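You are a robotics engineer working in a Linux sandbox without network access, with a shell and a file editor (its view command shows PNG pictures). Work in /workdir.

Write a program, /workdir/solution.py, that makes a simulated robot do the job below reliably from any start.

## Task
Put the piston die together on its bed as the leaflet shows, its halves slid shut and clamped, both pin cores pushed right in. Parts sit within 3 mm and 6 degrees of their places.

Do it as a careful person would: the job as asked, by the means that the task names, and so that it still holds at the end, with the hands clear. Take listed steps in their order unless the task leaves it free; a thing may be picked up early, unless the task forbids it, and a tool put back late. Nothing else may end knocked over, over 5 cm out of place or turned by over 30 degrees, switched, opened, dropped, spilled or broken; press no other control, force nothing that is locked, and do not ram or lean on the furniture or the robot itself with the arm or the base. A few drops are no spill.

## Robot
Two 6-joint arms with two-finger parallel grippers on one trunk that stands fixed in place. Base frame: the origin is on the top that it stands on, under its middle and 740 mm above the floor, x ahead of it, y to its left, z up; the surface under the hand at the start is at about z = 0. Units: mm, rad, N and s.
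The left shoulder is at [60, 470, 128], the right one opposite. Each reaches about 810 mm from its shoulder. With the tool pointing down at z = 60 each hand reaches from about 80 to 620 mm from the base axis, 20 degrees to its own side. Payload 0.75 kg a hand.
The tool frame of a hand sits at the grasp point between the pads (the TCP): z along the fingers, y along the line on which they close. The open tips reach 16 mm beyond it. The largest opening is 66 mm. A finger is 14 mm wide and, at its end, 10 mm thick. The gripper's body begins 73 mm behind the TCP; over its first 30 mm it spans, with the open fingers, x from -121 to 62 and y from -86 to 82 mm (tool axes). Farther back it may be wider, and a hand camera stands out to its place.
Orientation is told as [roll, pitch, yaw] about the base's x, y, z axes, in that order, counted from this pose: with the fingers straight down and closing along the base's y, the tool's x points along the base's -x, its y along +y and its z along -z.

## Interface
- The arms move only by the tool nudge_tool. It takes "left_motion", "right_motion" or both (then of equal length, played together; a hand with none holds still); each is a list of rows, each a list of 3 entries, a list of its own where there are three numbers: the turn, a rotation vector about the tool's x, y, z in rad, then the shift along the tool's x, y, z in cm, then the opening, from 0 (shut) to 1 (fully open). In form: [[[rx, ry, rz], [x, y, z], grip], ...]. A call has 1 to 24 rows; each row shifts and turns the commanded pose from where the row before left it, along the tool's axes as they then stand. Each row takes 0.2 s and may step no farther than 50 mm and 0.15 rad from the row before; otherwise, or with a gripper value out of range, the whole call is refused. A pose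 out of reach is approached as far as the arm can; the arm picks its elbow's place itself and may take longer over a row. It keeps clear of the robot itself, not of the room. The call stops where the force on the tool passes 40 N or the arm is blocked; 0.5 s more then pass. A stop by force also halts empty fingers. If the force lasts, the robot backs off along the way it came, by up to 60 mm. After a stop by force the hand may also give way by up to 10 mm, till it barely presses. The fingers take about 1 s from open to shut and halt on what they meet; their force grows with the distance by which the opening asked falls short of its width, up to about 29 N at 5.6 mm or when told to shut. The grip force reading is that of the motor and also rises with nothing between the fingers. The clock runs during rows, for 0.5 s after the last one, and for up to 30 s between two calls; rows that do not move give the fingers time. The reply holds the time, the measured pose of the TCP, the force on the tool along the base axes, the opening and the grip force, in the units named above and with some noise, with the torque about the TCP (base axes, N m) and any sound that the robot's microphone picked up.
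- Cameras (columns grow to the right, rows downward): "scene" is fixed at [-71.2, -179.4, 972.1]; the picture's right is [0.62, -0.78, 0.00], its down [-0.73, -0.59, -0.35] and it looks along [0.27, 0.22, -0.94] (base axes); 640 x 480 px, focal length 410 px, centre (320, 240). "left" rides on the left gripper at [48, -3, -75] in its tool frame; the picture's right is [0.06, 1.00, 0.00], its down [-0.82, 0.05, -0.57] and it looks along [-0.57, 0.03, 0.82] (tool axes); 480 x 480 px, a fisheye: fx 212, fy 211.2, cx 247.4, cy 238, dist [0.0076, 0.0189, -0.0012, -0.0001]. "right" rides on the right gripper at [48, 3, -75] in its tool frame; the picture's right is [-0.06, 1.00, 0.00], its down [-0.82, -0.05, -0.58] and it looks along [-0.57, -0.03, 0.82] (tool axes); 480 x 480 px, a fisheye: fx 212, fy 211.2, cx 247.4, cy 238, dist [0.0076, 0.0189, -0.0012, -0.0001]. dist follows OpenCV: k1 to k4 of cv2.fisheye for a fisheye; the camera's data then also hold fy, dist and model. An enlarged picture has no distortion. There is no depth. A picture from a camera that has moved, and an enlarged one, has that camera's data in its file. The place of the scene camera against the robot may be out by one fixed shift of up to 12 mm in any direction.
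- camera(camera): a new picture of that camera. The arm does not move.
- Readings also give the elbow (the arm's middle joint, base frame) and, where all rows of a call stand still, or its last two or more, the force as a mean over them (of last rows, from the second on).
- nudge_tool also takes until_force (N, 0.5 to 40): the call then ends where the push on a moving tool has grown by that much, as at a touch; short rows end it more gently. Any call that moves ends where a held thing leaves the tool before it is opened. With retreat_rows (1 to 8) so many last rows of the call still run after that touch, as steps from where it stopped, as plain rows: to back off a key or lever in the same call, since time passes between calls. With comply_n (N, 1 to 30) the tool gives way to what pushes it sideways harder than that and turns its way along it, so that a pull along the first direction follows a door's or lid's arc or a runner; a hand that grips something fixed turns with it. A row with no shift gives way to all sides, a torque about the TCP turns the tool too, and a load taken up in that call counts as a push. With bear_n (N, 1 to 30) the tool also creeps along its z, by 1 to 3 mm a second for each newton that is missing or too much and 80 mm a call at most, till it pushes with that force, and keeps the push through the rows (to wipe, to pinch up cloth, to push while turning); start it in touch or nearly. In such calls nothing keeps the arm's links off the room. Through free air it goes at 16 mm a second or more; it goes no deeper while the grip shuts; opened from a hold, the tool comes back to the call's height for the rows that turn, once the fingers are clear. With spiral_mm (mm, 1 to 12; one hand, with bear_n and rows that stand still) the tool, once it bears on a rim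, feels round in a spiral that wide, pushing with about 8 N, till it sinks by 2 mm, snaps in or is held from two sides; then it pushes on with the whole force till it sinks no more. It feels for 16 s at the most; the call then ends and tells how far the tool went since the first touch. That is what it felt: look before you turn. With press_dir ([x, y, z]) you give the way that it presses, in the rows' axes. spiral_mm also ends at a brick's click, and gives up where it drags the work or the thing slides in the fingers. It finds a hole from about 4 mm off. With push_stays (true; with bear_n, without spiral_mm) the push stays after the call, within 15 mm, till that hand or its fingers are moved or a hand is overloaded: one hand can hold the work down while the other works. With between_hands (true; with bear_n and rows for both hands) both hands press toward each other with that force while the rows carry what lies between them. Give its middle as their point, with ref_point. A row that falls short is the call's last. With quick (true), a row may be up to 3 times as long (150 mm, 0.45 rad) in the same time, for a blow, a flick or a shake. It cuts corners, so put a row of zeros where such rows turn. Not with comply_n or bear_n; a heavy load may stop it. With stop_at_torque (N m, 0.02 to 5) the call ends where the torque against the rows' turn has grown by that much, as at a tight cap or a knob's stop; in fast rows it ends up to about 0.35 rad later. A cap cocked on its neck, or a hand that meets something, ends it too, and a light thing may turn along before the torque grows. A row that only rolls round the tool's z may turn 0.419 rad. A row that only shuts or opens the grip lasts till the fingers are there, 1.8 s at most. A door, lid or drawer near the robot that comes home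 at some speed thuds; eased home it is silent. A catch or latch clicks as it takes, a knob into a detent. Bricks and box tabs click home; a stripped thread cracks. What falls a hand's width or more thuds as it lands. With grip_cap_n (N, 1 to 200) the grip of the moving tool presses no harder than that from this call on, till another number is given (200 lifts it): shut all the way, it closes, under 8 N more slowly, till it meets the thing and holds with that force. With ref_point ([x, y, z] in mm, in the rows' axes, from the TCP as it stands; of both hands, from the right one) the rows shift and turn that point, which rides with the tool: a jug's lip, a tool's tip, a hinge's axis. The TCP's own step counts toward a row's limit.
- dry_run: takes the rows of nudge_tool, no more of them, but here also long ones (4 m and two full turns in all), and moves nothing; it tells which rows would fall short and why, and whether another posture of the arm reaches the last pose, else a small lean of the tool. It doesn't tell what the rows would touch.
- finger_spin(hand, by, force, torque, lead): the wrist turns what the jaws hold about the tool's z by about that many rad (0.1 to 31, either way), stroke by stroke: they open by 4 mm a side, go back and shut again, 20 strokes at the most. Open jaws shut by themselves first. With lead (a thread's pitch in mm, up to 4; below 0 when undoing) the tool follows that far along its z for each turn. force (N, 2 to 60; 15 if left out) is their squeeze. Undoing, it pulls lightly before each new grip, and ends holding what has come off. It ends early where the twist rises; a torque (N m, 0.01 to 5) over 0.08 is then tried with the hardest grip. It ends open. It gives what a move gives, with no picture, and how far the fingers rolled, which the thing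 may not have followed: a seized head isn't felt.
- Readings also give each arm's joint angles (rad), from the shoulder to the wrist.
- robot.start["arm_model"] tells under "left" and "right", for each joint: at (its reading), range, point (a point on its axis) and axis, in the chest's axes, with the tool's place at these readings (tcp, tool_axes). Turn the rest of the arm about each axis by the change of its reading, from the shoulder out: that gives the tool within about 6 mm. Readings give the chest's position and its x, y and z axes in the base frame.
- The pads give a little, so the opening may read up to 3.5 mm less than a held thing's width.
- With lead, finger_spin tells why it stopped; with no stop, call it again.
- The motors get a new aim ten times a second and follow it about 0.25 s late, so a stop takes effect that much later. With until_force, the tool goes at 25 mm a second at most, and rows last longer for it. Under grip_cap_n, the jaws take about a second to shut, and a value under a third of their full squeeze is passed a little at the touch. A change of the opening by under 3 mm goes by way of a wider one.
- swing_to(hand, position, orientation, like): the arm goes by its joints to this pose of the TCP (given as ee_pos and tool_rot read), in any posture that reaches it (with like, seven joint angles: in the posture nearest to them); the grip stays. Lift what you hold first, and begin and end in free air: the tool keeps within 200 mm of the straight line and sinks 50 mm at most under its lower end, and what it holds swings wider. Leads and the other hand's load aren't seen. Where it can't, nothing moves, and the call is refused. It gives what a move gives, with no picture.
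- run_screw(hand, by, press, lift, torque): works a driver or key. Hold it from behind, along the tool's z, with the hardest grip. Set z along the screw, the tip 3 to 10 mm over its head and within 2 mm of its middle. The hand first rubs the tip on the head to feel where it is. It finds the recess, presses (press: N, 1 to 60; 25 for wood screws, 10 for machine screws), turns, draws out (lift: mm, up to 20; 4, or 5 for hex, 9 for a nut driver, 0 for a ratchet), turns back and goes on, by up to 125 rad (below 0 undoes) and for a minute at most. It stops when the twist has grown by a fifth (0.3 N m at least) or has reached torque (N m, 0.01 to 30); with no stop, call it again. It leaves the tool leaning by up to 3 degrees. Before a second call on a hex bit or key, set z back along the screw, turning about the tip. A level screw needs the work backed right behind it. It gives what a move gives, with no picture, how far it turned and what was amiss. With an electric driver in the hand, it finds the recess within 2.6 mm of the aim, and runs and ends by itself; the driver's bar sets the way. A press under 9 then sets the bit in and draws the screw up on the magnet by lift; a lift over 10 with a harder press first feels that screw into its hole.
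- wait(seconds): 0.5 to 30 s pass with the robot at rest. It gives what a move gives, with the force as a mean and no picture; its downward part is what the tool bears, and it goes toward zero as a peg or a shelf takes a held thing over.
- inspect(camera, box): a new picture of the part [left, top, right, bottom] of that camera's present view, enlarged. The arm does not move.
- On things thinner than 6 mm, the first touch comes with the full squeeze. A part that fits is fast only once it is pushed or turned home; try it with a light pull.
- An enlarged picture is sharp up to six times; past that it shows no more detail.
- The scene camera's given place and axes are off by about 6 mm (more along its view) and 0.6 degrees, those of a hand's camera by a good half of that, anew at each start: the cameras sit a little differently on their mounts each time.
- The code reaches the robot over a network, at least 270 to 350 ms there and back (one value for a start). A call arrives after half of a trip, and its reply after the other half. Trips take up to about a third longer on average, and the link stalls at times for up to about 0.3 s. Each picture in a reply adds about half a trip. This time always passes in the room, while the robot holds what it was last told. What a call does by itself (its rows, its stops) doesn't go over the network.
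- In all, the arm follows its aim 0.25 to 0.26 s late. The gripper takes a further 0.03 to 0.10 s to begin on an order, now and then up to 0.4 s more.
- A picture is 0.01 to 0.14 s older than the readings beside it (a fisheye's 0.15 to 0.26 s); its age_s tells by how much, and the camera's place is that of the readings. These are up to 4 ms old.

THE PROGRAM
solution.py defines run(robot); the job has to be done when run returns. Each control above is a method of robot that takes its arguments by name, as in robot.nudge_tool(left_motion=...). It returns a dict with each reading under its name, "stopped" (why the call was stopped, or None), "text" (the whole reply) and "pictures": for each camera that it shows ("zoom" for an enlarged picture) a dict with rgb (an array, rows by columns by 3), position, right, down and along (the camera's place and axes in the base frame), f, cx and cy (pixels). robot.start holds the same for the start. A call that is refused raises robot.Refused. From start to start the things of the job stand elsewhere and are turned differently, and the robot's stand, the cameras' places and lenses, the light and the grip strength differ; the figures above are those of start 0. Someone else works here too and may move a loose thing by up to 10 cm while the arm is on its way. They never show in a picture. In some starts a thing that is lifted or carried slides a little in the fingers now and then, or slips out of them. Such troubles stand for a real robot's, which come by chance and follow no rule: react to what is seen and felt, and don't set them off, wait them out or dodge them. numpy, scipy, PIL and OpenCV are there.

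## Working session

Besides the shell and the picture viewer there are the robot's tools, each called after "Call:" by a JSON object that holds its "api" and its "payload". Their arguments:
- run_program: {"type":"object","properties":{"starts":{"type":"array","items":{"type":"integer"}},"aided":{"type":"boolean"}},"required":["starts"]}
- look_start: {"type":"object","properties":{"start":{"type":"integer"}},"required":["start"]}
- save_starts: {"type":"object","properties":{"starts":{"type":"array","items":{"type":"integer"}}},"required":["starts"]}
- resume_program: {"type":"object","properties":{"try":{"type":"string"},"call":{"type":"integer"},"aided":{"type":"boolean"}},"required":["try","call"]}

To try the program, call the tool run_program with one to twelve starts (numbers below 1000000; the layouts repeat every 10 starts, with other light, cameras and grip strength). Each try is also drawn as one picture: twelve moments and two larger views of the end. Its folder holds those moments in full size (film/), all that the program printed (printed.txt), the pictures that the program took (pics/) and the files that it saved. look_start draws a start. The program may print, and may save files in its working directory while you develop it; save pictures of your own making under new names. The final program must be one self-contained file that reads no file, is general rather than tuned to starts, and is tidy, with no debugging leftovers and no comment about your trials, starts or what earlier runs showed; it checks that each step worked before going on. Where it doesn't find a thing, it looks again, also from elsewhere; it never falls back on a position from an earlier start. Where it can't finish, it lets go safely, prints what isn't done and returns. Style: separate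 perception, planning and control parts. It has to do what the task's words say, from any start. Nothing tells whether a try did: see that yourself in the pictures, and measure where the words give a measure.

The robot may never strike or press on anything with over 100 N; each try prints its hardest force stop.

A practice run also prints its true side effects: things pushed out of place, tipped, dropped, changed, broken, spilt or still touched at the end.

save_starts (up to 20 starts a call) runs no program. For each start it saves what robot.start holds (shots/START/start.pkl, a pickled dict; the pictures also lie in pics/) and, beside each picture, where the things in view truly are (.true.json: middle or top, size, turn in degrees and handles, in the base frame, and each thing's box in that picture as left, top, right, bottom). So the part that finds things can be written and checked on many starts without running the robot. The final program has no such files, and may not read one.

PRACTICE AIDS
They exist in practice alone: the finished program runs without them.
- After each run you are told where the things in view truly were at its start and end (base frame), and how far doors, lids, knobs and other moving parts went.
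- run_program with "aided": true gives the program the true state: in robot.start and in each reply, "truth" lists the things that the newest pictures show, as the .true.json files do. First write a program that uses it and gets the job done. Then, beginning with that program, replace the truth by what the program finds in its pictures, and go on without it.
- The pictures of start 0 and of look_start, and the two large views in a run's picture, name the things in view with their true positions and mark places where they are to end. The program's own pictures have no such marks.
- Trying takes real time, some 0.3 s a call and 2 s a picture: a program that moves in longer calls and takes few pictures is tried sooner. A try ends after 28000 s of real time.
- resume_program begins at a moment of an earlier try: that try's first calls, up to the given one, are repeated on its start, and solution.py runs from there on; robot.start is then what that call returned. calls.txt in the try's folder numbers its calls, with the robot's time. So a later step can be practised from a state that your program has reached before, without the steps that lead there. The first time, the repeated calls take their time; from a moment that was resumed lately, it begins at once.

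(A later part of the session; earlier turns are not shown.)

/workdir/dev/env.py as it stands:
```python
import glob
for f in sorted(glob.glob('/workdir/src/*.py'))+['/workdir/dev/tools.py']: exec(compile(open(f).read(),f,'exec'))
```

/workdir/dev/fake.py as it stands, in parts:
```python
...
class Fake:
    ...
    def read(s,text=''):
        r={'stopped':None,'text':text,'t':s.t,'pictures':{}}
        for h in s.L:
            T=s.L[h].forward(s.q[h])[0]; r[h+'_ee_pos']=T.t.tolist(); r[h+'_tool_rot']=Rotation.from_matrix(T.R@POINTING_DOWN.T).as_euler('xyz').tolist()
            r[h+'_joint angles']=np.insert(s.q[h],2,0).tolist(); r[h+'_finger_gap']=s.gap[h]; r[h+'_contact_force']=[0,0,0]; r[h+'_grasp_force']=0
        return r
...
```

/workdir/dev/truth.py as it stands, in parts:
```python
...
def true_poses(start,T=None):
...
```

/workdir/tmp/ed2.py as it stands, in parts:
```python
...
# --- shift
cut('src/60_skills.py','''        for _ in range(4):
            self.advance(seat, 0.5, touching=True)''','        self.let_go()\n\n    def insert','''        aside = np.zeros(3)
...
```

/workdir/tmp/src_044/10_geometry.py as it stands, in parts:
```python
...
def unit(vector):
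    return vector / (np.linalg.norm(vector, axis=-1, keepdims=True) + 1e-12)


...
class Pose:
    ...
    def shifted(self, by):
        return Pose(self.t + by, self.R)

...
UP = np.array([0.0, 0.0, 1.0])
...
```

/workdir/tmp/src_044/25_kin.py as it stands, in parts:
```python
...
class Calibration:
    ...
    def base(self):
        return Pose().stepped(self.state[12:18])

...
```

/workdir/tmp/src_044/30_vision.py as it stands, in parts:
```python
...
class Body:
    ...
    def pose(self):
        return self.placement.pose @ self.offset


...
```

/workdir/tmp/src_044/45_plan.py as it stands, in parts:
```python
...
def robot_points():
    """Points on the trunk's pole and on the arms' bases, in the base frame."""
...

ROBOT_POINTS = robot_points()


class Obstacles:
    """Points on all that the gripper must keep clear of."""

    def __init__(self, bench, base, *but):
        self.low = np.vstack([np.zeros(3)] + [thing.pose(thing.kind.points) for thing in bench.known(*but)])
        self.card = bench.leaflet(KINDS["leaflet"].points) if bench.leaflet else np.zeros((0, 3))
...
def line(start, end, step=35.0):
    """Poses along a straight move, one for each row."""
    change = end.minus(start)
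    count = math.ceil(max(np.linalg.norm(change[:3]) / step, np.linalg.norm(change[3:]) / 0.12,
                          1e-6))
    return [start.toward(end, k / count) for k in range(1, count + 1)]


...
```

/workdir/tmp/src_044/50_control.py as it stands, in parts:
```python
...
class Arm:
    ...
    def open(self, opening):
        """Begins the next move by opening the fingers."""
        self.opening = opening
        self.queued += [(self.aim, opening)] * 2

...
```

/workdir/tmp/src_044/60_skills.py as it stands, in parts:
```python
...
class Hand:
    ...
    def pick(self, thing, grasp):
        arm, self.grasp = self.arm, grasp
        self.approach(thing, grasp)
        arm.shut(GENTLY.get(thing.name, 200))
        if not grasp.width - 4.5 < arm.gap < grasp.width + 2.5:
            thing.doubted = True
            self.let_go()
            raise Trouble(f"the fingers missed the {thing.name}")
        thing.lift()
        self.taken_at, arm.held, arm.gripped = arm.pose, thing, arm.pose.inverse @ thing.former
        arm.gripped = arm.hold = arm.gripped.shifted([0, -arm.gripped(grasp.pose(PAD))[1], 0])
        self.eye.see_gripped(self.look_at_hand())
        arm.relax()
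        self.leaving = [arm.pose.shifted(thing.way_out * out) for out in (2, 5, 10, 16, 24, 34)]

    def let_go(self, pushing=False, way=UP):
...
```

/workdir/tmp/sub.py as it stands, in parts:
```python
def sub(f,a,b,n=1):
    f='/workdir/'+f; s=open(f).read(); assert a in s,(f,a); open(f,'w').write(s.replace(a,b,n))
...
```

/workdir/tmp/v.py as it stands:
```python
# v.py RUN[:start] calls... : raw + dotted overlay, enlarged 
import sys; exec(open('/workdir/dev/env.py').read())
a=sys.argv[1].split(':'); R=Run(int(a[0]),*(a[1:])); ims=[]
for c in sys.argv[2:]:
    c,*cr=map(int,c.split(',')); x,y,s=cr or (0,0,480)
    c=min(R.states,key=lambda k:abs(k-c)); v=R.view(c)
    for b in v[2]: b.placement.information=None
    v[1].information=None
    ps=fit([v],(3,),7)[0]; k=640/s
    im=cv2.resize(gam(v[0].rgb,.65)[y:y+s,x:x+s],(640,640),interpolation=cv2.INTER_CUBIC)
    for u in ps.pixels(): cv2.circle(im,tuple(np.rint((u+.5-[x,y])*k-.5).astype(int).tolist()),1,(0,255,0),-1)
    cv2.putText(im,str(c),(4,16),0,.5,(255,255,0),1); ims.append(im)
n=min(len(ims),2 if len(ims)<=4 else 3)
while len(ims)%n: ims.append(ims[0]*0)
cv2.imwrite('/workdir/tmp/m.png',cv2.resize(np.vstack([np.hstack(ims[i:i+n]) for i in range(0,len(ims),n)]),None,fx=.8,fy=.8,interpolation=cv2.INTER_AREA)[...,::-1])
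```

```bash
cd /workdir; awk '/^== /{n=$2} n==9' runs/044_start184/trace.txt | grep -v judge | sed 's/  */ /g' | cut -c1-150 | head -130
```

```text
== 9 ring insert at call 232 t=498 wall=736 cpu=89
 [235] grasp left 15.62 51.80 0.06 0.00 ring insert
 [241] at grasp [-0.28 -0.16 -1.26]
 [243] look failed
 [247] held True slip [ 0.39 -0.5 -1.66] [ -4.86 -11.64 -2.03] 50.4
 [249] line 6.09 [ 0.96 -0.24 0. ] 0.89
 [251] line 6.11 [-0.15 -0.43 0. ] 0.81
 [252] feed 10.24 [ 0.92 -1.04 0. ] [ 0.8 -2. -0.5]
 [253] feed 9.64 [ 0.76 -0.77 0. ] [ 0.3 -2.9 2.7]
 [254] feed 9.64 [ 0.84 -1.05 0. ] [-2.1 6.3 16.6]
 [255] held True [ 0.07 -0.07 0.42] [-0.55 -2.37 -0.12] 50.4
 [255] fed 9.15 [ 0.81 -1.12 0. ]
 [257] held True [ 0.02 0.07 -0.52] [0.73 1.97 0.09] 50.4
 [259] held True [-0.16 -0.04 0.31] [ 1.15 -0.84 0.42] 50.4
 [259] line 8.29 [0.42 1.09 0. ] 0.45
 [261] held True [ 0.13 0.04 -0.31] [-1.87 1.3 -0.8 ] 50.4
 [261] line 5.60 [-0.91 -0.58 0. ] 3.22
 [263] line 2.82 [-1.49 -0.13 0. ] 0.15
 [265] line 1.29 [-0.22 -0.95 0. ] 0.53
 [267] line 1.76 [-0.04 -0.75 0. ] 0.28
 [268] feed 10.25 [ 0.27 -1.52 0. ] [-1.2 4.7 8.3]
 [269] feed 10.24 [ 0.27 -1.45 0. ] [-1.9 4. 6.1]
 [270] feed 10.14 [ 0.19 -1.43 0. ] [-2.2 7.3 10.6]
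 [271] held True [ 0.24 -0.02 -0.5 ] [0.73 1.76 0.16] 50.4
 [271] fed 10.69 [ 0.58 -1.48 0. ]
ring insert: the ring insert doesn't go in
 [280] grasp left 26.28 51.80 0.32 0.00 ring insert
 [287] at grasp [ 1.33 -0.38 -1.02]
 [289] look failed
 [289] held True [-0.59 0.23 0.45] [ 0.62 -0.92 0.26] 50.3
 [293] held True slip [-0.56 0.03 1.46] [ -1.31 -25.24 -0.7 ] 50.3
 [295] held True [ 0.69 0.05 -0.23] [ 0.59 -1.97 0.19] 50.3
 [295] line 6.80 [-0.24 1.44 -0. ] 2.51
 [297] line 3.76 [0.46 0.98 0. ] 0.59
 [299] line 2.72 [0.24 0.84 0. ] 0.50
 [301] line 2.45 [-0.18 -0.03 0. ] 1.08
 [302] feed 8.62 [ 0.81 -0.43 0. ] [0. 3.1 5.9]
 [303] feed 8.66 [ 0.79 -0.54 0. ] [0.2 0.8 6.6]
 [304] feed 8.70 [ 0.78 -0.74 0. ] [-1.3 3.5 9. ]
 [305] feed 8.43 [ 0.99 -1.84 0. ] [-0.8 7.4 10.8]
 [306] fed 8.61 [ 0.83 -1.69 0. ]
 [310] line 10.19 [ 0.09 -0.43 0. ] 0.18
 [312] line 5.25 [ 0.38 -0.54 0. ] 0.58
 [313] feed 8.79 [ 0.91 -1.22 0. ] [-0.5 3.2 3.2]
 [314] feed 8.81 [ 0.89 -1.94 0. ] [ 0.1 -1.2 10.5]
 [315] fed 8.70 [ 1.05 -1.83 0. ]
ring insert: the ring insert doesn't go in
 [323] grasp left 3.10 51.80 9.80 10.00 [110. 225. 0. 0.]
 [328] at grasp [ 0.33 -0.13 0.94]
 [330] look failed
 [330] held True [-0.19 0.33 0.56] [ 0.51 -0.91 0.03] 50.5
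 [333] look failed
 [333] held True slip [-0.51 -0.02 0.75] [ -1.17 -29.4 -0.58] 50.4
 [335] look failed
 [335] line 6.43 [0.16 0.32 0. ] 1.09
 [336] feed 1.20 [-0.05 -0.2 0. ] [-1.8 4.8 12.3]
 [337] feed 1.23 [-0.06 -0.17 0. ] [-2. 3.9 13.9]
 [338] look failed
 [338] fed 1.17 [-0.02 -0.26 0. ]
 [342] glimpsed ring insert [109.15 224.36 -0.27] 0.40 -0.01
 [346] found ring insert [109.31 224.52 -0.29] 0.90 -0.88
 [347] grasp left 13.28 51.80 0.90 0.00 ring insert
 [353] at grasp [ 1.11 0.93 -0.19]
 [355] look failed
 [355] held True [-0.53 0.25 0.69] [-0.3 -0.46 -0.29] 50.7
 [361] held True [0.08 0.03 0.12] [-0.71 1.31 -0.01] 50.7
 [361] line 6.64 [0.93 0.15 0. ] 1.31
 [363] line 3.23 [ 1. 0.99 -0. ] 1.11
 [365] line 2.66 [-0.33 0.49 0. ] 0.22
 [366] feed 7.99 [ 0.47 -1.27 0. ] [-2.1 7.8 3. ]
 [367] feed 6.85 [ 0.34 -0.45 0. ] [-1.2 4.2 7.3]
 [372] pressed [ 0.88 1.15 -0.16] [ 0.8 -1.2 10.9]
 [375] done [ 0.27 -0.19 0.24] 1.26
```

```bash
cd /workdir; python tmp/v.py 044:184 243 246 249 255 271 306; cat src/40_eye.py
```

```text
# =============================================================================================
# Perception: the camera on a hand
# =============================================================================================

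# How far a held thing may have moved in the fingers, along and about the tool's axes.
GRIPPED = (0.3, 0.3, 0.5, 0.7, 1.2, 0.7)
CLOSED_ON = (1.5, 1.5, 0.4, 2.0, 2.0, 4.0)
SLIPPED = (1.5, 0.6, 4.0, 2.0, 8.0, 2.0)


class Bench:
    """What is known of the things on the table."""

    def __init__(self):
        self.bed, self.leaflet = Thing("bed"), None
        self.things = [self.bed]

    def add(self, name):
        self.things.append(Thing(name))
        return self.things[-1]

    def known(self, *but):
        return [thing for thing in self.things if thing.pose is not None and thing not in but]

    def missing(self):
        return [thing for thing in self.things if thing.pose is None or thing.doubted]

    def scenery(self, *but):
        card = [Body(KINDS["leaflet"].mesh, Placement(self.leaflet), False)] if self.leaflet else []
        return card + [thing.body(False) for thing in self.known(*but) if not thing.doubted]

    def _likeliest(self, thing, views, poses, spread, lying=False):
        """The merit and the fitted pose of the best of some guesses; no merit, if none holds.
        A thing that is `lying` about must be on top of the others."""
        others, mesh, best = self.scenery(thing), thing.kind.whole, (0.0, None)
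        for pose in poses:
            body = Body(mesh, Placement(pose, spread))
            edges, colour = judge(views, mesh, body.placement, others)
            if edges > 0.62 and colour > 0.45 and edges + colour > best[0] and not (lying and (
                    buried(body.pose(thing.kind.points[::4]), others) or views[0].sees_through(body, others))):
                best = (edges + colour, body.pose)
            if best[0] > 1.5:
                break
        return best

    def find(self, thing, views):
        """Seeks a thing that stands on the table. A rack brings its parts with it."""
        kind = thing.kind
        merit, pose = self._likeliest(
            thing, views, candidates(views, kind, turns_of(kind), self.scenery(thing)), GUESSED)
        if merit:
            thing.put(pose, FOUND, STANDING if thing.loose else FIXED)
            for name, seat in SEATS.get(thing.name, []):
                self.add(name).put(thing.pose @ seat, (2.0, 2.0, 0.4, 0.7, 0.7, 2.0), SEATED)
        return merit > 0

    def find_again(self, thing, views, places):
        """Seeks a part at some likely places, and any way up on the table, the bed and the die."""
        kind, known = thing.kind, self.scenery(thing)
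        floors = [0.0] + [BED_TOP, BED_TOP + HALF_HEIGHT] * thing.fallen
        found = [(*self._likeliest(thing, views, places, (2.0, 2.0, 1.0, 2.0, 2.0, 3.0)), FOUND, SEATED)]
        guesses = [candidates(views, kind, turns_of(kind, rest), known, floor, 3)
                   for floor in floors for rest in kind.rests]
        found += [(*self._likeliest(thing, views, poses, GUESSED, True), FOUND, STANDING) for poses in guesses]
        if thing.fallen and max(one[0] for one in found) < 1.4:
            found += [(*self._likeliest(thing, views, poses, FREE, True), FREE, SEATED) for poses in guesses]
        merit, *estimate = max(found, key=lambda one: one[0])
        if merit > 1.25:
            thing.put(*estimate)
        return merit > 1.25


def gripper_bodies(placement, tool, gap, matched=False):
    """The gripper's bodies, where the tool has this pose within the placement."""
    sides = [tool @ side @ Pose([0, gap / 2, 0]) for side in (Pose(), MIRROR)]
    return ([Body(FINGER, placement, matched, side) for side in sides]
            + [Body(KNUCKLE, placement, False, side) for side in sides]
            + [Body(PALM, placement, False, tool)])


class Eye:
    """Keeps an arm's calibration, the things' places and the held thing's pose up to date."""

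    def __init__(self, robot, bench, arm):
        self.robot, self.bench, self.arm, self.calibration = robot, bench, arm, arm.calibration
        self.lens, self.last = Picture(robot.start["pictures"][arm.hand]), None
        self.finger_pictures = []
        self.measure_fingers(self.lens)

    def snap(self, focus=None, size=170):
        """A new view: the whole picture, or the part round a point enlarged."""
        arm = self.arm
        if focus is None:
            data = self.robot.camera(camera=arm.hand)["pictures"][arm.hand]
        else:
            pixel = self.lens.project(self.calibration.camera(arm.angles).pose.inverse(focus))
            corner = np.clip(pixel - size / 2, 60, 420 - size).astype(int)
            box = np.r_[corner, corner + size].tolist()
            data = self.robot.inspect(camera=arm.hand, box=box)["pictures"]["zoom"]
        picture = Picture(data, self.lens.table if self.calibration.anchored else None, focus is None)
        if focus is None:
            self.lens = picture
        camera, tool = self.calibration.camera(arm.angles), self.calibration.camera_in_tool.inverse
        riders = gripper_bodies(camera, tool, arm.gap)
        if arm.held:
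            riders.append(Body(arm.held.kind.mesh, camera, False, tool @ arm.hold))
        self.last = View(picture, camera, riders)
        return self.last

    def locate(self, view, widen=1.0):
        """Fits the camera and the known things to a view. Tells whether that worked."""
        things = self.bench.known()
        bodies = [thing.body(not thing.doubted) for thing in things]
        spread = np.sqrt(np.diag(np.linalg.inv(view.camera.information)))
        reach = widen * 3 * view.picture.focal[0] * (spread[:3].max() / 200 + spread[3:].max())
        aim_camera(view, bodies, int(np.clip(reach, 8, 60)))
        points, = fit([view.with_bodies(bodies)], (8 * widen, 4, 3), 5.0)
        hit, sought = points.support()
        if hit < 30 or hit < 0.5 * sought:
            view.camera.pose = view.camera.prior
            return False
        self.calibration.learn(self.arm.angles, view.camera)
        for thing, body in zip(things, bodies):
            hit, sought = points.support(body)
            thing.sighted = sought >= 12 and hit >= 0.55 * sought
            if thing.sighted and thing.drift is not None:
                thing.pose, thing.covariance = body.pose, body.placement.covariance
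            elif thing.loose and not thing.fitted and sought >= 25 and hit < 0.35 * sought:
                thing.doubted = True
        return True

    def locate_by_bed(self, view):
        """Finds the bed in a view whose camera may be far from where it is thought to be."""
        bed, forecast = self.bench.bed, view.camera.pose
        for apparent in candidates([view], bed.kind, turns_of(bed.kind, span=48), [], count=3):
            placement = Placement(bed.pose or apparent, None if bed.pose else (40, 40, 0.01, 0.01, 0.01, 20))
            view.camera.pose = placement.pose @ apparent.inverse @ forecast
            body = Body(bed.kind.mesh, placement)
            aim_camera(view, [body], 20)
            hit, sought = fit([view.with_bodies([body])], (16, 12, 8, 5, 3), 4.0)[0].support()
            if hit > 60 and hit > 0.65 * sought:
                bed.pose = body.pose
                view.camera.information = self.calibration.loosen_base(self.arm.angles)
                view.camera.prior = forecast
                fit([view.with_bodies([bed.body()])], (4, 3), 4.0)
                self.calibration.learn(self.arm.angles, view.camera)
                return True
        view.camera.pose = forecast
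        return False

    def look(self, focus=None):
        """Takes a picture and learns from it. Gives the view, or None if it couldn't be placed."""
        view = self.snap(focus)
        located = self.calibration.anchored and (self.locate(view) or self.locate(view, 2.5))
        if not located and focus is None:
            located = self.locate_by_bed(view)
        return view if located else None

    def measure(self, thing, poses, spread, sure):
        """Looks closely at a thing just let go of, and fits it from the first of the poses, or from
        another that suits the picture much better, till a `sure` share of its edges is found.
        Gives the pose, or None if it isn't there."""
        thing.put(poses[0], SEATED, SEATED)
        thing.doubted = True
        view, mesh = self.look(thing.centre) or self.last, thing.kind.mesh
        best = (0.3, None)
        for pose in poses:
            placement = Placement(pose, spread + (1.0, 1.0, 1.0))
            edges, colour = judge([view], mesh, placement, self.bench.scenery(), (6, 3))
            merit = edges - 0.12 * (pose is not poses[0])
            if merit > best[0] and colour > 0.2:
                best = (merit, placement.pose)
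                if edges > sure:
                    break
        return best[1]

    def measure_fingers(self, picture):
        """Learns where the empty fingers lie before the camera: first from their bare outline."""
        self.finger_pictures.append((picture, self.arm.gap))
        mount, camera, fits = self.calibration.mount, Placement(Pose()), []
        for first, reaches in ((Pose(), (24, 16, 10, 5)), (self.calibration.fingers, (4,))):
            placement = Placement(Pose(), (4.0, 4.0, 4.0, 0.4, 0.4, 0.4))
            placement.pose = mount.inverse @ first @ mount
            views = [(picture, camera, gripper_bodies(placement, mount.inverse, gap, True))
                     for picture, gap in self.finger_pictures]
            fit([(picture.without_dark(), *rest) for picture, *rest in views], reaches, 4.0)
            fits.append((sum(points.support()[0] for points in fit(views, (3, 2), 4.0)), placement))
        self.calibration.fingers = mount @ max(fits, key=lambda one: one[0])[1].pose @ mount.inverse

    def _fit_held(self, view, spread, reaches, first=Pose()):
        """Fits the held part to a view. Gives its edges found and sought, and its pose in the tool."""
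        arm, camera = self.arm, Placement(view.camera.pose)
        tool = camera.pose @ self.calibration.camera_in_tool.inverse
        placement = Placement(tool @ Pose(PAD), spread, tool.R)
        placement.pose = placement.pose @ first
        body = Body(arm.held.kind.mesh, placement, True, Pose(-PAD) @ arm.gripped)
        others = self.bench.scenery() + gripper_bodies(Placement(tool), Pose(), arm.gap)
        points, = fit([(view.picture, camera, [body] + others)], reaches, 4.0)
        return (*points.support(within=1.6), tool.inverse @ body.pose)

    def see_gripped(self, view):
        """Finds how the fingers have moved the part in closing on it."""
        self.see_held(view, CLOSED_ON)
        self.arm.gripped, self.arm.slid = self.arm.hold, False

    def see_held(self, view, spread=GRIPPED):
        """Finds how the held part lies in the fingers, and whether it has slid there."""
        arm = self.arm
        hit, sought, hold = self._fit_held(view, spread, (8, 5, 3))
        firsts = [Pose()] if hit > 0.6 * sought else [placed(yaw=-4), placed(yaw=4)] + [
            Pose([0, 0, z], about_y(lean)) for z in (0, 4) for lean in (0, -12, 12)]
        slipped = max((self._fit_held(view, SLIPPED, (16, 10, 6, 3), first) for first in firsts),
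                      key=lambda one: one[0] / (one[1] + 20))
        if slipped[0] / (slipped[1] + 20) > max(hit / (sought + 20) + 0.08, 0.42):
            hit, sought, hold = slipped
            arm.gripped, arm.slid = hold, True
        if hit > max(15, 0.4 * sought):
            arm.hold = hold
        else:
            arm.slid = True
```

View /workdir/tmp/m.png

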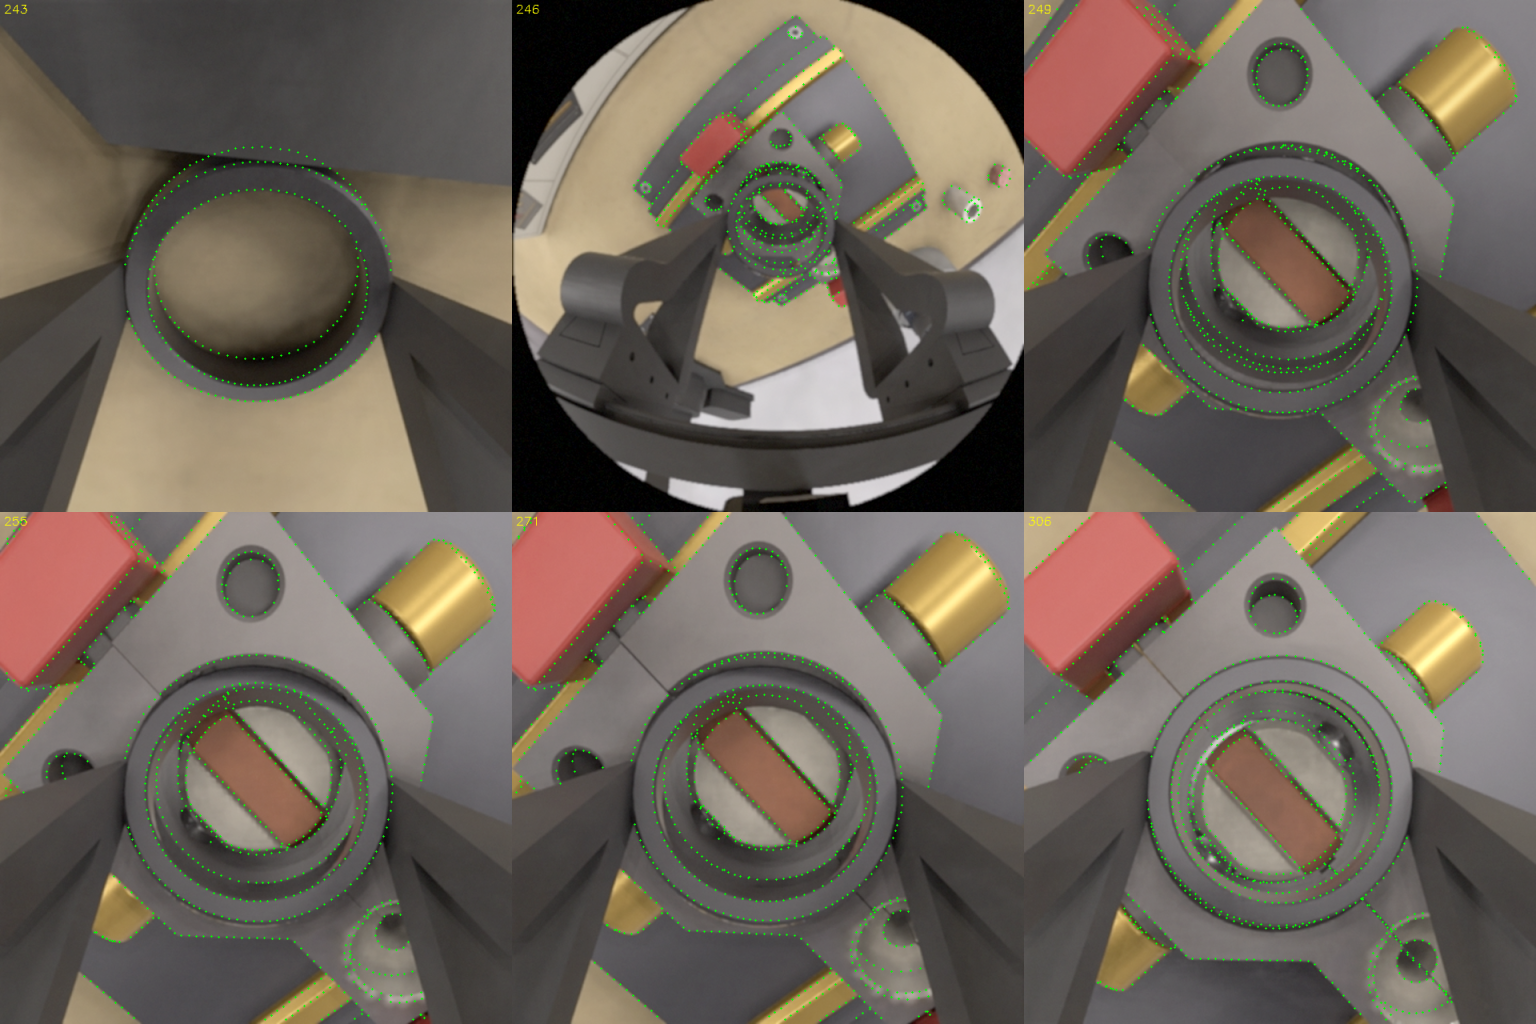

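```bash
cd /workdir; for d in runs/03[1-9]_start* runs/04*_start*; do [ -f $d/trace.txt ] || continue; s=${d##*start}; awk '/^== /{n=$2} n==9' $d/trace.txt | sed 's/  */ /g; s/\[ /[/g' | awk -v d=$d -v l=$((s%10)) '/ grasp l| grasp r/{o=o" G"$3 $4} /slip/{gsub(/[][]/,""); o=o" S"$9} /doesn/{o=o" NO"} END{if(o) print l, d, o}'; done | sort | awk '{print}' | cut -c1-150; cat > tmp/rp.py <<'E'
exec(open('/workdir/dev/env.py').read()); exec(open('/workdir/dev/truth.py').read())
for n in range(10):
    print(n,[(nm,np.round(p.t[:2]).tolist(), round(min(np.linalg.norm(p.t[:2]-[60,s*470]) for s in (1,-1)))) for nm,p in true_poses(n) if min(np.linalg.norm(p.t[:2]-[60,s*470]) for s in (1,-1))<190])
E
python tmp/rp.py
```

```text
0 runs/031_start50  Gleft12.57
0 runs/031_start60  Gleft12.64
0 runs/034_start80  Gleft13.31
0 runs/034_start90  Gleft12.89
0 runs/041_start150  Gleft12.83
0 runs/042_start160  Gleft13.14
0 runs/043_start170  Gleft13.15
0 runs/044_start180  Gleft13.11
1 runs/031_start51  Gleft11.25
1 runs/033_start71  Gleft11.38
1 runs/034_start81  Gleft11.28
1 runs/034_start91  Gleft11.52
1 runs/041_start151  Gleft11.36 Gleft11.31
1 runs/042_start161  Gleft11.72
1 runs/043_start171  Gleft11.99
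1 runs/044_start181  Gleft11.74
2 runs/031_start52  Gleft11.22 Gleft11.23
2 runs/034_start82  Gleft11.40
2 runs/041_start152  Gleft11.46
2 runs/042_start162  Gleft12.23
2 runs/043_start172  Gleft11.62
2 runs/044_start182  Gleft12.07
3 runs/031_start53  Gleft11.65
3 runs/033_start73  Gleft11.66
3 runs/034_start83  Gleft11.39
3 runs/041_start153  Gleft11.81
3 runs/042_start163  Gleft12.03
3 runs/043_start173  Gleft11.70
3 runs/044_start183  Gleft12.18
4 runs/031_start54  Gleft13.82 S-13.69
4 runs/033_start74  Gleft13.23 S-16.13
4 runs/034_start84  Gleft14.02 S-9.95
4 runs/041_start144  Gleft14.43 Sthe Gleft11.35
4 runs/041_start154  Gleft13.76 S-17.98
4 runs/042_start164  Gleft14.15 S-6.01
4 runs/043_start164  Gleft14.14 S-8.99
4 runs/043_start174  Gleft14.45 S-28.54 S-0.25 S-9.8
4 runs/044_start184  Gleft15.62 S-11.64 NO Gleft26.28 S-25.24 NO Gleft3.10 S-29.4 Gleft13.28
5 runs/031_start55  Gleft11.52
5 runs/033_start75  Gleft11.73
5 runs/034_start85  Gleft11.33
5 runs/041_start145  Gleft11.24
5 runs/042_start155  Gleft11.52
5 runs/043_start165  Gleft11.99
5 runs/044_start175  Gleft12.04
5 runs/044_start185  Gleft12.02
6 runs/031_start56  Gleft11.26
6 runs/033_start76  Gleft11.34 Sthe Gleft11.52
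6 runs/034_start86  Gleft11.38
6 runs/041_start146  Gleft11.50
6 runs/042_start156  Gleft11.85
6 runs/044_start176  Gleft11.79 Gnograsp Gnograsp
6 runs/044_start186  Gleft11.57
7 runs/031_start57  Gleft11.68 S0.42
7 runs/031_start67  Gleft11.45
7 runs/034_start87  Gleft11.59
7 runs/041_start147  Gleft11.58
7 runs/043_start157  Gleft12.39
7 runs/043_start167  Gleft11.88
7 runs/044_start177  Gleft11.93
8 runs/031_start58  Gleft11.64
8 runs/034_start88  Gleft11.66
8 runs/041_start148  Gleft11.62
8 runs/041_start98  Gleft11.49
8 runs/042_start158  Gleft12.42
8 runs/044_start178  Gleft12.42
9 runs/031_start59  Gleft11.04
9 runs/033_start79  Gleft11.61
9 runs/034_start89  Gleft11.41
9 runs/041_start149  Gleft11.47
9 runs/042_start159  Gleft11.94
9 runs/043_start169  Gleft11.71
9 runs/044_start179  Gleft11.88
0 [('pin rack', [170.0, 336.0], 173), ('pin core', [170.0, 340.0], 170), ('ring insert', [32.0, 334.0], 139)]
1 [('dowel', [206.0, -385.0], 169), ('pouring cup', [14.0, -309.0], 167)]
2 [('pin rack', [170.0, 336.0], 173), ('pin core', [170.0, 340.0], 170), ('ring insert', [27.0, 300.0], 173), ('pouring cup', [0.0, -291.0], 189)]
3 [('pin rack', [170.0, 336.0], 173), ('pin core', [170.0, 340.0], 170)]
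4 [('pin rack', [170.0, 336.0], 173), ('pin core', [170.0, 340.0], 170), ('ring insert', [45.0, 342.0], 129)]
5 [('dowel', [206.0, -385.0], 169), ('pouring cup', [95.0, -292.0], 181)]
6 [('pin rack', [170.0, 336.0], 173), ('pin core', [170.0, 340.0], 170), ('ring insert', [67.0, 321.0], 149), ('pouring cup', [96.0, -291.0], 183)]
7 [('pin rack', [170.0, -336.0], 173), ('pin core', [170.0, -340.0], 170), ('dowel rack', [230.0, -435.0], 174), ('dowel', [206.0, -435.0], 150), ('pouring cup', [12.0, -313.0], 164)]
8 [('pin rack', [170.0, -336.0], 173), ('pin core', [170.0, -340.0], 170), ('dowel rack', [230.0, -435.0], 174), ('dowel', [206.0, -435.0], 150), ('ring insert', [54.0, 287.0], 183)]
9 [('dowel', [206.0, -385.0], 169)]
```

```bash
cd /workdir/tmp; cat sub.py; cat > ed_under.py <<'E'
from sub import *
sub('45_plan', '''ROBOT_POINTS = robot_points()
''', '''ROBOT_POINTS = robot_points()


def out_from_under(base, points):
    """The shift that draws a thing with these points from under the overhanging plate of an arm's base."""
    away = (points - base([60, math.copysign(470, points[0, 1]), 0])) * [1, 1, 0]
    return unit(away.mean(0)) * max(118 - np.linalg.norm(away, axis=1).min(), 0)
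''')
sub('60_skills', '''        self.taken_at, arm.held, arm.gripped = arm.pose, thing, arm.pose.inverse @ thing.former
''', '''        arm.held, arm.gripped = thing, arm.pose.inverse @ thing.former
''')
sub('60_skills', '''        self.leaving = [arm.pose.shifted(thing.way_out * out) for out in (2, 5, 10, 16, 24, 34)]
''', '''        clear = out_from_under(self.calibration.base, thing.former(thing.kind.mesh.points))
        self.taken_at, thing.former = arm.pose.shifted(clear), thing.former.shifted(clear)
        self.leaving = line(arm.pose, self.taken_at.shifted(UP), 4) if clear.any() else []
        self.leaving += [self.taken_at.shifted(thing.way_out * out) for out in (2, 5, 10, 16, 24, 34)]
''')
E
grep -n "class Thing" -A48 ../src/35_find.py; grep -n "def unit" -A5 ../src/10_geometry.py
```

```text
def sub(f,a,b,n=1):
    f='/workdir/'+f; s=open(f).read(); assert a in s,(f,a); open(f,'w').write(s.replace(a,b,n))
def cut(f,a,b,new):
    f='/workdir/'+f; s=open(f).read(); i=s.index(a); j=s.index(b,i) if b else len(s); open(f,'w').write(s[:i]+new+s[j:])
19:class Thing:
20-    """A part or fixture on the bench; its pose is None while it isn't known to lie anywhere."""
21-
22-    def __init__(self, name):
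23-        self.name, self.kind = name, KINDS[name]
24-        self.pose = self.covariance = self.drift = self.former = self.lost_at = None
25-        self.loose = name != "bed" and name not in SEATS
26-        self.sighted = self.doubted = self.fitted = self.fallen = False
27-        self.way_out, self.tried, self.vain_searches = UP, [], 0
28-
29-    def put(self, pose, spread, drift):
30-        self.pose, self.covariance, self.drift = pose, covariance_of(spread), drift
31-        self.doubted = False
32-
33-    def lift(self):
34-        self.former, self.pose = self.pose or self.former, None
35-
36-    def lose(self, at, fallen=False):
37-        self.lift()
38-        self.lost_at, self.way_out, self.fallen = at, UP, self.fallen or fallen
39-
40-    def body(self, matched=True):
41-        placement = Placement(self.pose)
42-        if matched and self.drift is not None:
43-            placement.information = np.linalg.inv(self.covariance + covariance_of(self.drift))
44-        return Body(self.kind.mesh, placement, matched)
45-
46-    @property
47-    def centre(self):
48-        return self.pose(self.kind.mesh.centre)
49-
50-    @property
51-    def socketed(self):
52-        """Whether the thing was taken out of a socket."""
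53-        return self.name in ("side core", "wedge core", "dowel") and self.former.tilt < 10
54-
55-
56-class View:
57-    """A picture, the camera's placement, and the bodies that ride with the camera."""
58-
59-    def __init__(self, picture, camera, riders):
60-        self.picture, self.camera, self.riders = picture, camera, riders
61-
62-    def fixed(self):
63-        camera = Placement(self.camera.pose)
64-        return View(self.picture, camera,
65-                    [Body(body.mesh, camera, False, body.offset) for body in self.riders])
66-
67-    def with_bodies(self, bodies):
43:def unit(vector):
44-    return vector / (np.linalg.norm(vector, axis=-1, keepdims=True) + 1e-12)
45-
46-
47-def pointed(R, direction, share=1.0):
48-    """The axes R, turned by a share of the shortest way that lays their z along a direction."""
```

```bash
cd /workdir/tmp; sed -i "s#sub('45_plan'#sub('src/45_plan.py'#; s#sub('60_skills'#sub('src/60_skills.py'#" ed_under.py; python ed_under.py; cd ..; ./build.sh dev/log.py dev/trace.py; cat dev/opts.py; OMP_NUM_THREADS=1 timeout 500 python -u dev/smoke.py 4 9 9 2>&1 | tail -20
```

```text
sim 35.99999999999999 real 35.06731390953064
```

```bash
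cd /workdir; cat dev/smoke.py; cat dev/fake.py | head -80; ls -lat tmp | head -5; tail -5 trace.txt 2>/dev/null
```

```text
"""smoke.py START FIRST LAST [python code]: runs seats FIRST..LAST-1 on the fake; earlier parts are teleported."""
import sys,os,time
exec(compile(open('/workdir/solution.py').read(),'solution.py','exec')); exec(open('/workdir/dev/truth.py').read()); exec(open('/workdir/dev/fake.py').read())
os.makedirs('/tmp/fake'+sys.argv[1],exist_ok=True); os.chdir('/tmp/fake'+sys.argv[1]); t0=time.time(); F=Fake(int(sys.argv[1])); first,last=int(sys.argv[2]),int(sys.argv[3])
_w0=0; DROPS=(); _L=robot=Log(F); robot.base=0; job=Job(robot); job.survey(); BED=F.things[0][1]; ATTEMPTS=4
def true_seat(seat): return BED@{'bed_frame':Pose(),'die_frame':placed(0,0,BED_TOP),'crown_frame':placed(0,0,BED_TOP+48)}[seat.frame.__name__]@seat.local
for seat in job.seats[:first]:
    t=[t for t in job.named(seat.name) if not t.fitted][0]; th=min([x for x in F.things if x[0]==seat.name],key=lambda x:np.linalg.norm(x[1].t-t.pose.t))
    th[1]=true_seat(seat); t.put(seat.pose,SEATED,SEATED); t.fitted=True
def hook(s,h,what,th=None):
    if what=='release':
        for seat in job.seats:
            P=true_seat(seat); d=th[1].t-P.t
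            if seat.name==th[0] and np.linalg.norm(d)<13 and (th[0]!='side core' or abs((P.inverse@th[1]).yaw)<90):
                rep=KINDS[th[0]].repeats; th[1]=P@placed(yaw=round((P.inverse@th[1]).yaw/180)*180 if rep==2 else 0); print('FAKE seated from',d); return
        th[1]=th[1].shifted([0,0,max(0,-th[1](KINDS[th[0]].points)[:,2].min())]); print('FAKE released at',th[1].t,th[1].tilt)
F.hook=hook
if len(sys.argv)>4: exec(sys.argv[4])
for n,seat in list(enumerate(job.seats))[first:last]:
    print('==',n,seat.label,_calls(),f'cpu={time.process_time():.0f}'); print(job.complete(seat))
print('sim',F.t,'real',time.time()-t0)
"""A kinematic stand-in for the robot, drawn with my own meshes; for smoke tests only."""
import pickle,copy
class Fake:
    class Refused(Exception): pass
    def __init__(s,start,seed=0,err=1.0):
        S=pickle.load(open(f'/workdir/shots/{start}/start.pkl','rb')); s.S=S; s.rng=np.random.default_rng(seed); s.t=0; s.tag=''; s.calls=0
        s.things=[[n,p] for n,p in true_poses(start)]+[['leaflet',placed(*LEAF[start%10][:2],0,LEAF[start%10][2])]]
        s.L={h:Linkage(S,h) for h in ('left','right')}; s.off={h:s.rng.normal(size=6)*[.01,.01,.01,.02,.02,.02]*err for h in s.L}
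        s.q={h:s.L[h].inverse(read_tool(S,h),np.array(S[h+'_joint angles'])[s.L[h].moving]) for h in s.L}; s.cmd={h:read_tool(S,h) for h in s.L}
        s.mount={h:read_tool(S,h).inverse@read_camera(S['pictures'][h]) for h in s.L}; s.gap={h:66. for h in s.L}; s.held={h:None for h in s.L}; s.W=np.array([2.3,14,8,3.5,4.5,2.7])/1000
        s.start={**S,**s.read(),'pictures':{h:s.camera(camera=h)['pictures'][h] for h in s.L}}; s.hook=None
    def true(s,h): return s.L[h].forward(s.q[h]+s.off[h])[0]
    def read(s,text=''):
        r={'stopped':None,'text':text,'t':s.t,'pictures':{}}
        for h in s.L:
            T=s.L[h].forward(s.q[h])[0]; r[h+'_ee_pos']=T.t.tolist(); r[h+'_tool_rot']=Rotation.from_matrix(T.R@POINTING_DOWN.T).as_euler('xyz').tolist()
            r[h+'_joint angles']=np.insert(s.q[h],2,0).tolist(); r[h+'_finger_gap']=s.gap[h]; r[h+'_contact_force']=[0,0,0]; r[h+'_grasp_force']=0
        return r
    def swing_to(s,**k): return s.read()
    def dry_run(s,**k): return {'text':'every row is in reach','stopped':None}
    def wait(s,seconds): return s.read()
    def nudge_tool(s,left_motion=None,right_motion=None,**k):
        s.calls+=1; text=''
        for h,rows in (('left',left_motion),('right',right_motion)):
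            if not rows: continue
            assert 1<=len(rows)<=24
            for rv,sh,g in rows:
                assert np.linalg.norm(rv)<=.15 and np.linalg.norm(sh)<=5 and 0<=g<=1
                s.cmd[h]=s.cmd[h]@Pose(np.array(sh)*10,turn(rv)); aim=s.L[h].inverse(s.cmd[h],s.q[h]); lim=np.clip(aim,*s.L[h].range.T)
                if np.linalg.norm(s.L[h].forward(lim)[0].minus(s.cmd[h])*[1,1,1,100,100,100])>3: text='out of reach'; print('FAKE: out of reach',h,s.cmd[h].t,aim); s.cmd[h]=s.L[h].forward(s.q[h])[0]; break
                old=s.q[h]; s.q[h]=np.clip(old,aim-s.W,aim+s.W); T=s.true(h); s.t+=.2
                if s.held[h]:
                    s.held[h][0][1]=T@s.held[h][1]
                    if s.hook: s.hook(s,h,'carry')
                    if s.held[h] and g*66>s.gap[h]+.3: th=s.held[h][0]; s.held[h]=None; s.hook and s.hook(s,h,'release',th)
                if not s.held[h]:
                    was=s.gap[h]; s.gap[h]=g*66
                    for th in s.things if g*66<was-1 else []:
                        if th[0] in SEATS or th[0] in('bed','leaflet'): continue
                        p=(T.inverse@th[1])(KINDS[th[0]].points); p=p[(p[:,2]<16)&(p[:,0]>-1.5)&(p[:,0]<10)&(abs(p[:,1])<was/2+.5)]
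                        if len(p)>3 and np.ptp(p[:,1])>g*66:
                            s.gap[h]=np.ptp(p[:,1]); s.held[h]=(th,(T.inverse@th[1]).shifted([0,-(p[:,1].max()+p[:,1].min())/2,0])); break
                if s.hook: s.hook(s,h,'row')
        s.t+=.85; return s.read(text)
    def render(s,h,d):
        T=s.true(h); cam=T@s.mount[h]; pc=Picture({**d,'rgb':np.zeros((480,480,3),np.uint8)}); u=np.stack(np.meshgrid(np.arange(480),np.arange(480)),-1).reshape(-1,2); rays=pc.rays(u)@cam.R.T
        depth,own,nrm,mat=cast([Body(KINDS[n].mesh,Placement(p)) for n,p in s.things]+gripper_bodies(Placement(T),Pose(),s.gap[h]),cam.t,rays)
        C=np.array([COLOURS[m][0] for m in range(13)])[mat]+[5.1,.17,.34]; C[own>=0,0]+=.35*(nrm[own>=0]@[.3,.4,.87])-.2; C[own>=len(s.things),0]=3.6
        g=C[:,0]-(C[:,1]-C[:,2])/3; im=(np.exp(np.c_[g+C[:,1],g,g-C[:,2]])-12).reshape(480,480,3); im[~pc.shows(u,0).reshape(480,480)]=0
        im=cv2.GaussianBlur(im,(0,0),.7)+s.rng.normal(size=im.shape)*1.5; c=s.L[h].forward(s.q[h])[0]@s.mount[h]; s.t+=.5
        return {**d,'rgb':np.clip(im,0,255).astype(np.uint8),'position':c.t,'right':c.R[:,0],'down':c.R[:,1],'along':c.R[:,2]}
    def camera(s,camera): return {'pictures':{camera:s.render(camera,s.S['pictures'][camera])},'stopped':None,'text':''}
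    def inspect(s,camera,box):
        pc=Picture(s.S['pictures'][camera]); r=pc.rays([box[:2],box[2:]]); r=r[:,:2]/r[:,2:]; f=480/np.ptp(r,axis=0).max()
        return {'pictures':{'zoom':s.render(camera,dict(f=f,cx=240-f*r[:,0].mean(),cy=240-f*r[:,1].mean()))},'stopped':None,'text':''}
LEAF=[(415,97,7),(456,8,0),(441,58,-6),(421,156,-2),(375,111,-6),(415,-137,1),(367,153,-14),(450,-110,0),(433,43,3),(411,102,-7)]
total 142560
drwxr-xr-x 12 agent agent     4096 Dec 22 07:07 .
-rw-r--r--  1 agent agent     1144 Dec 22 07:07 ed_under.py
-rw-r--r--  1 agent agent      305 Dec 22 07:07 rp.py
-rw-r--r--  1 agent agent  1912552 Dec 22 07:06 m.png
```

```bash
cd /workdir; OMP_NUM_THREADS=1 timeout 500 python -u dev/smoke.py 4 9 10 2>&1 | tail -20
```

```text
== 9 ring insert 16 cpu=36
== 9 ring insert at call 16 t=35 wall=1797923342 cpu=36
  [17] grasp left 16.74 51.80 0.02 0.00 ring insert
  [22] at grasp [ 0.08 -0.1   0.05]
  [24] look failed
  [24] held True  [-0.03  0.01  0.04] [ 0.02  0.01 -1.45] 51.69348771452876
  [30] line 6.44 [ 0.04 -0.04  0.  ] 0.03
  [31] feed 6.49 [0.01 0.   0.  ] [0 0 0]
FAKE seated from [-0.01  0.03  6.55]
  [36] pressed [0.43 0.08 3.22] [0 0 0]
    judge [0.84 0.95]
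  [39] done [-0.03  0.02  0.26] 0.16
True
sim 77.65000000000035 real 60.23380780220032
```

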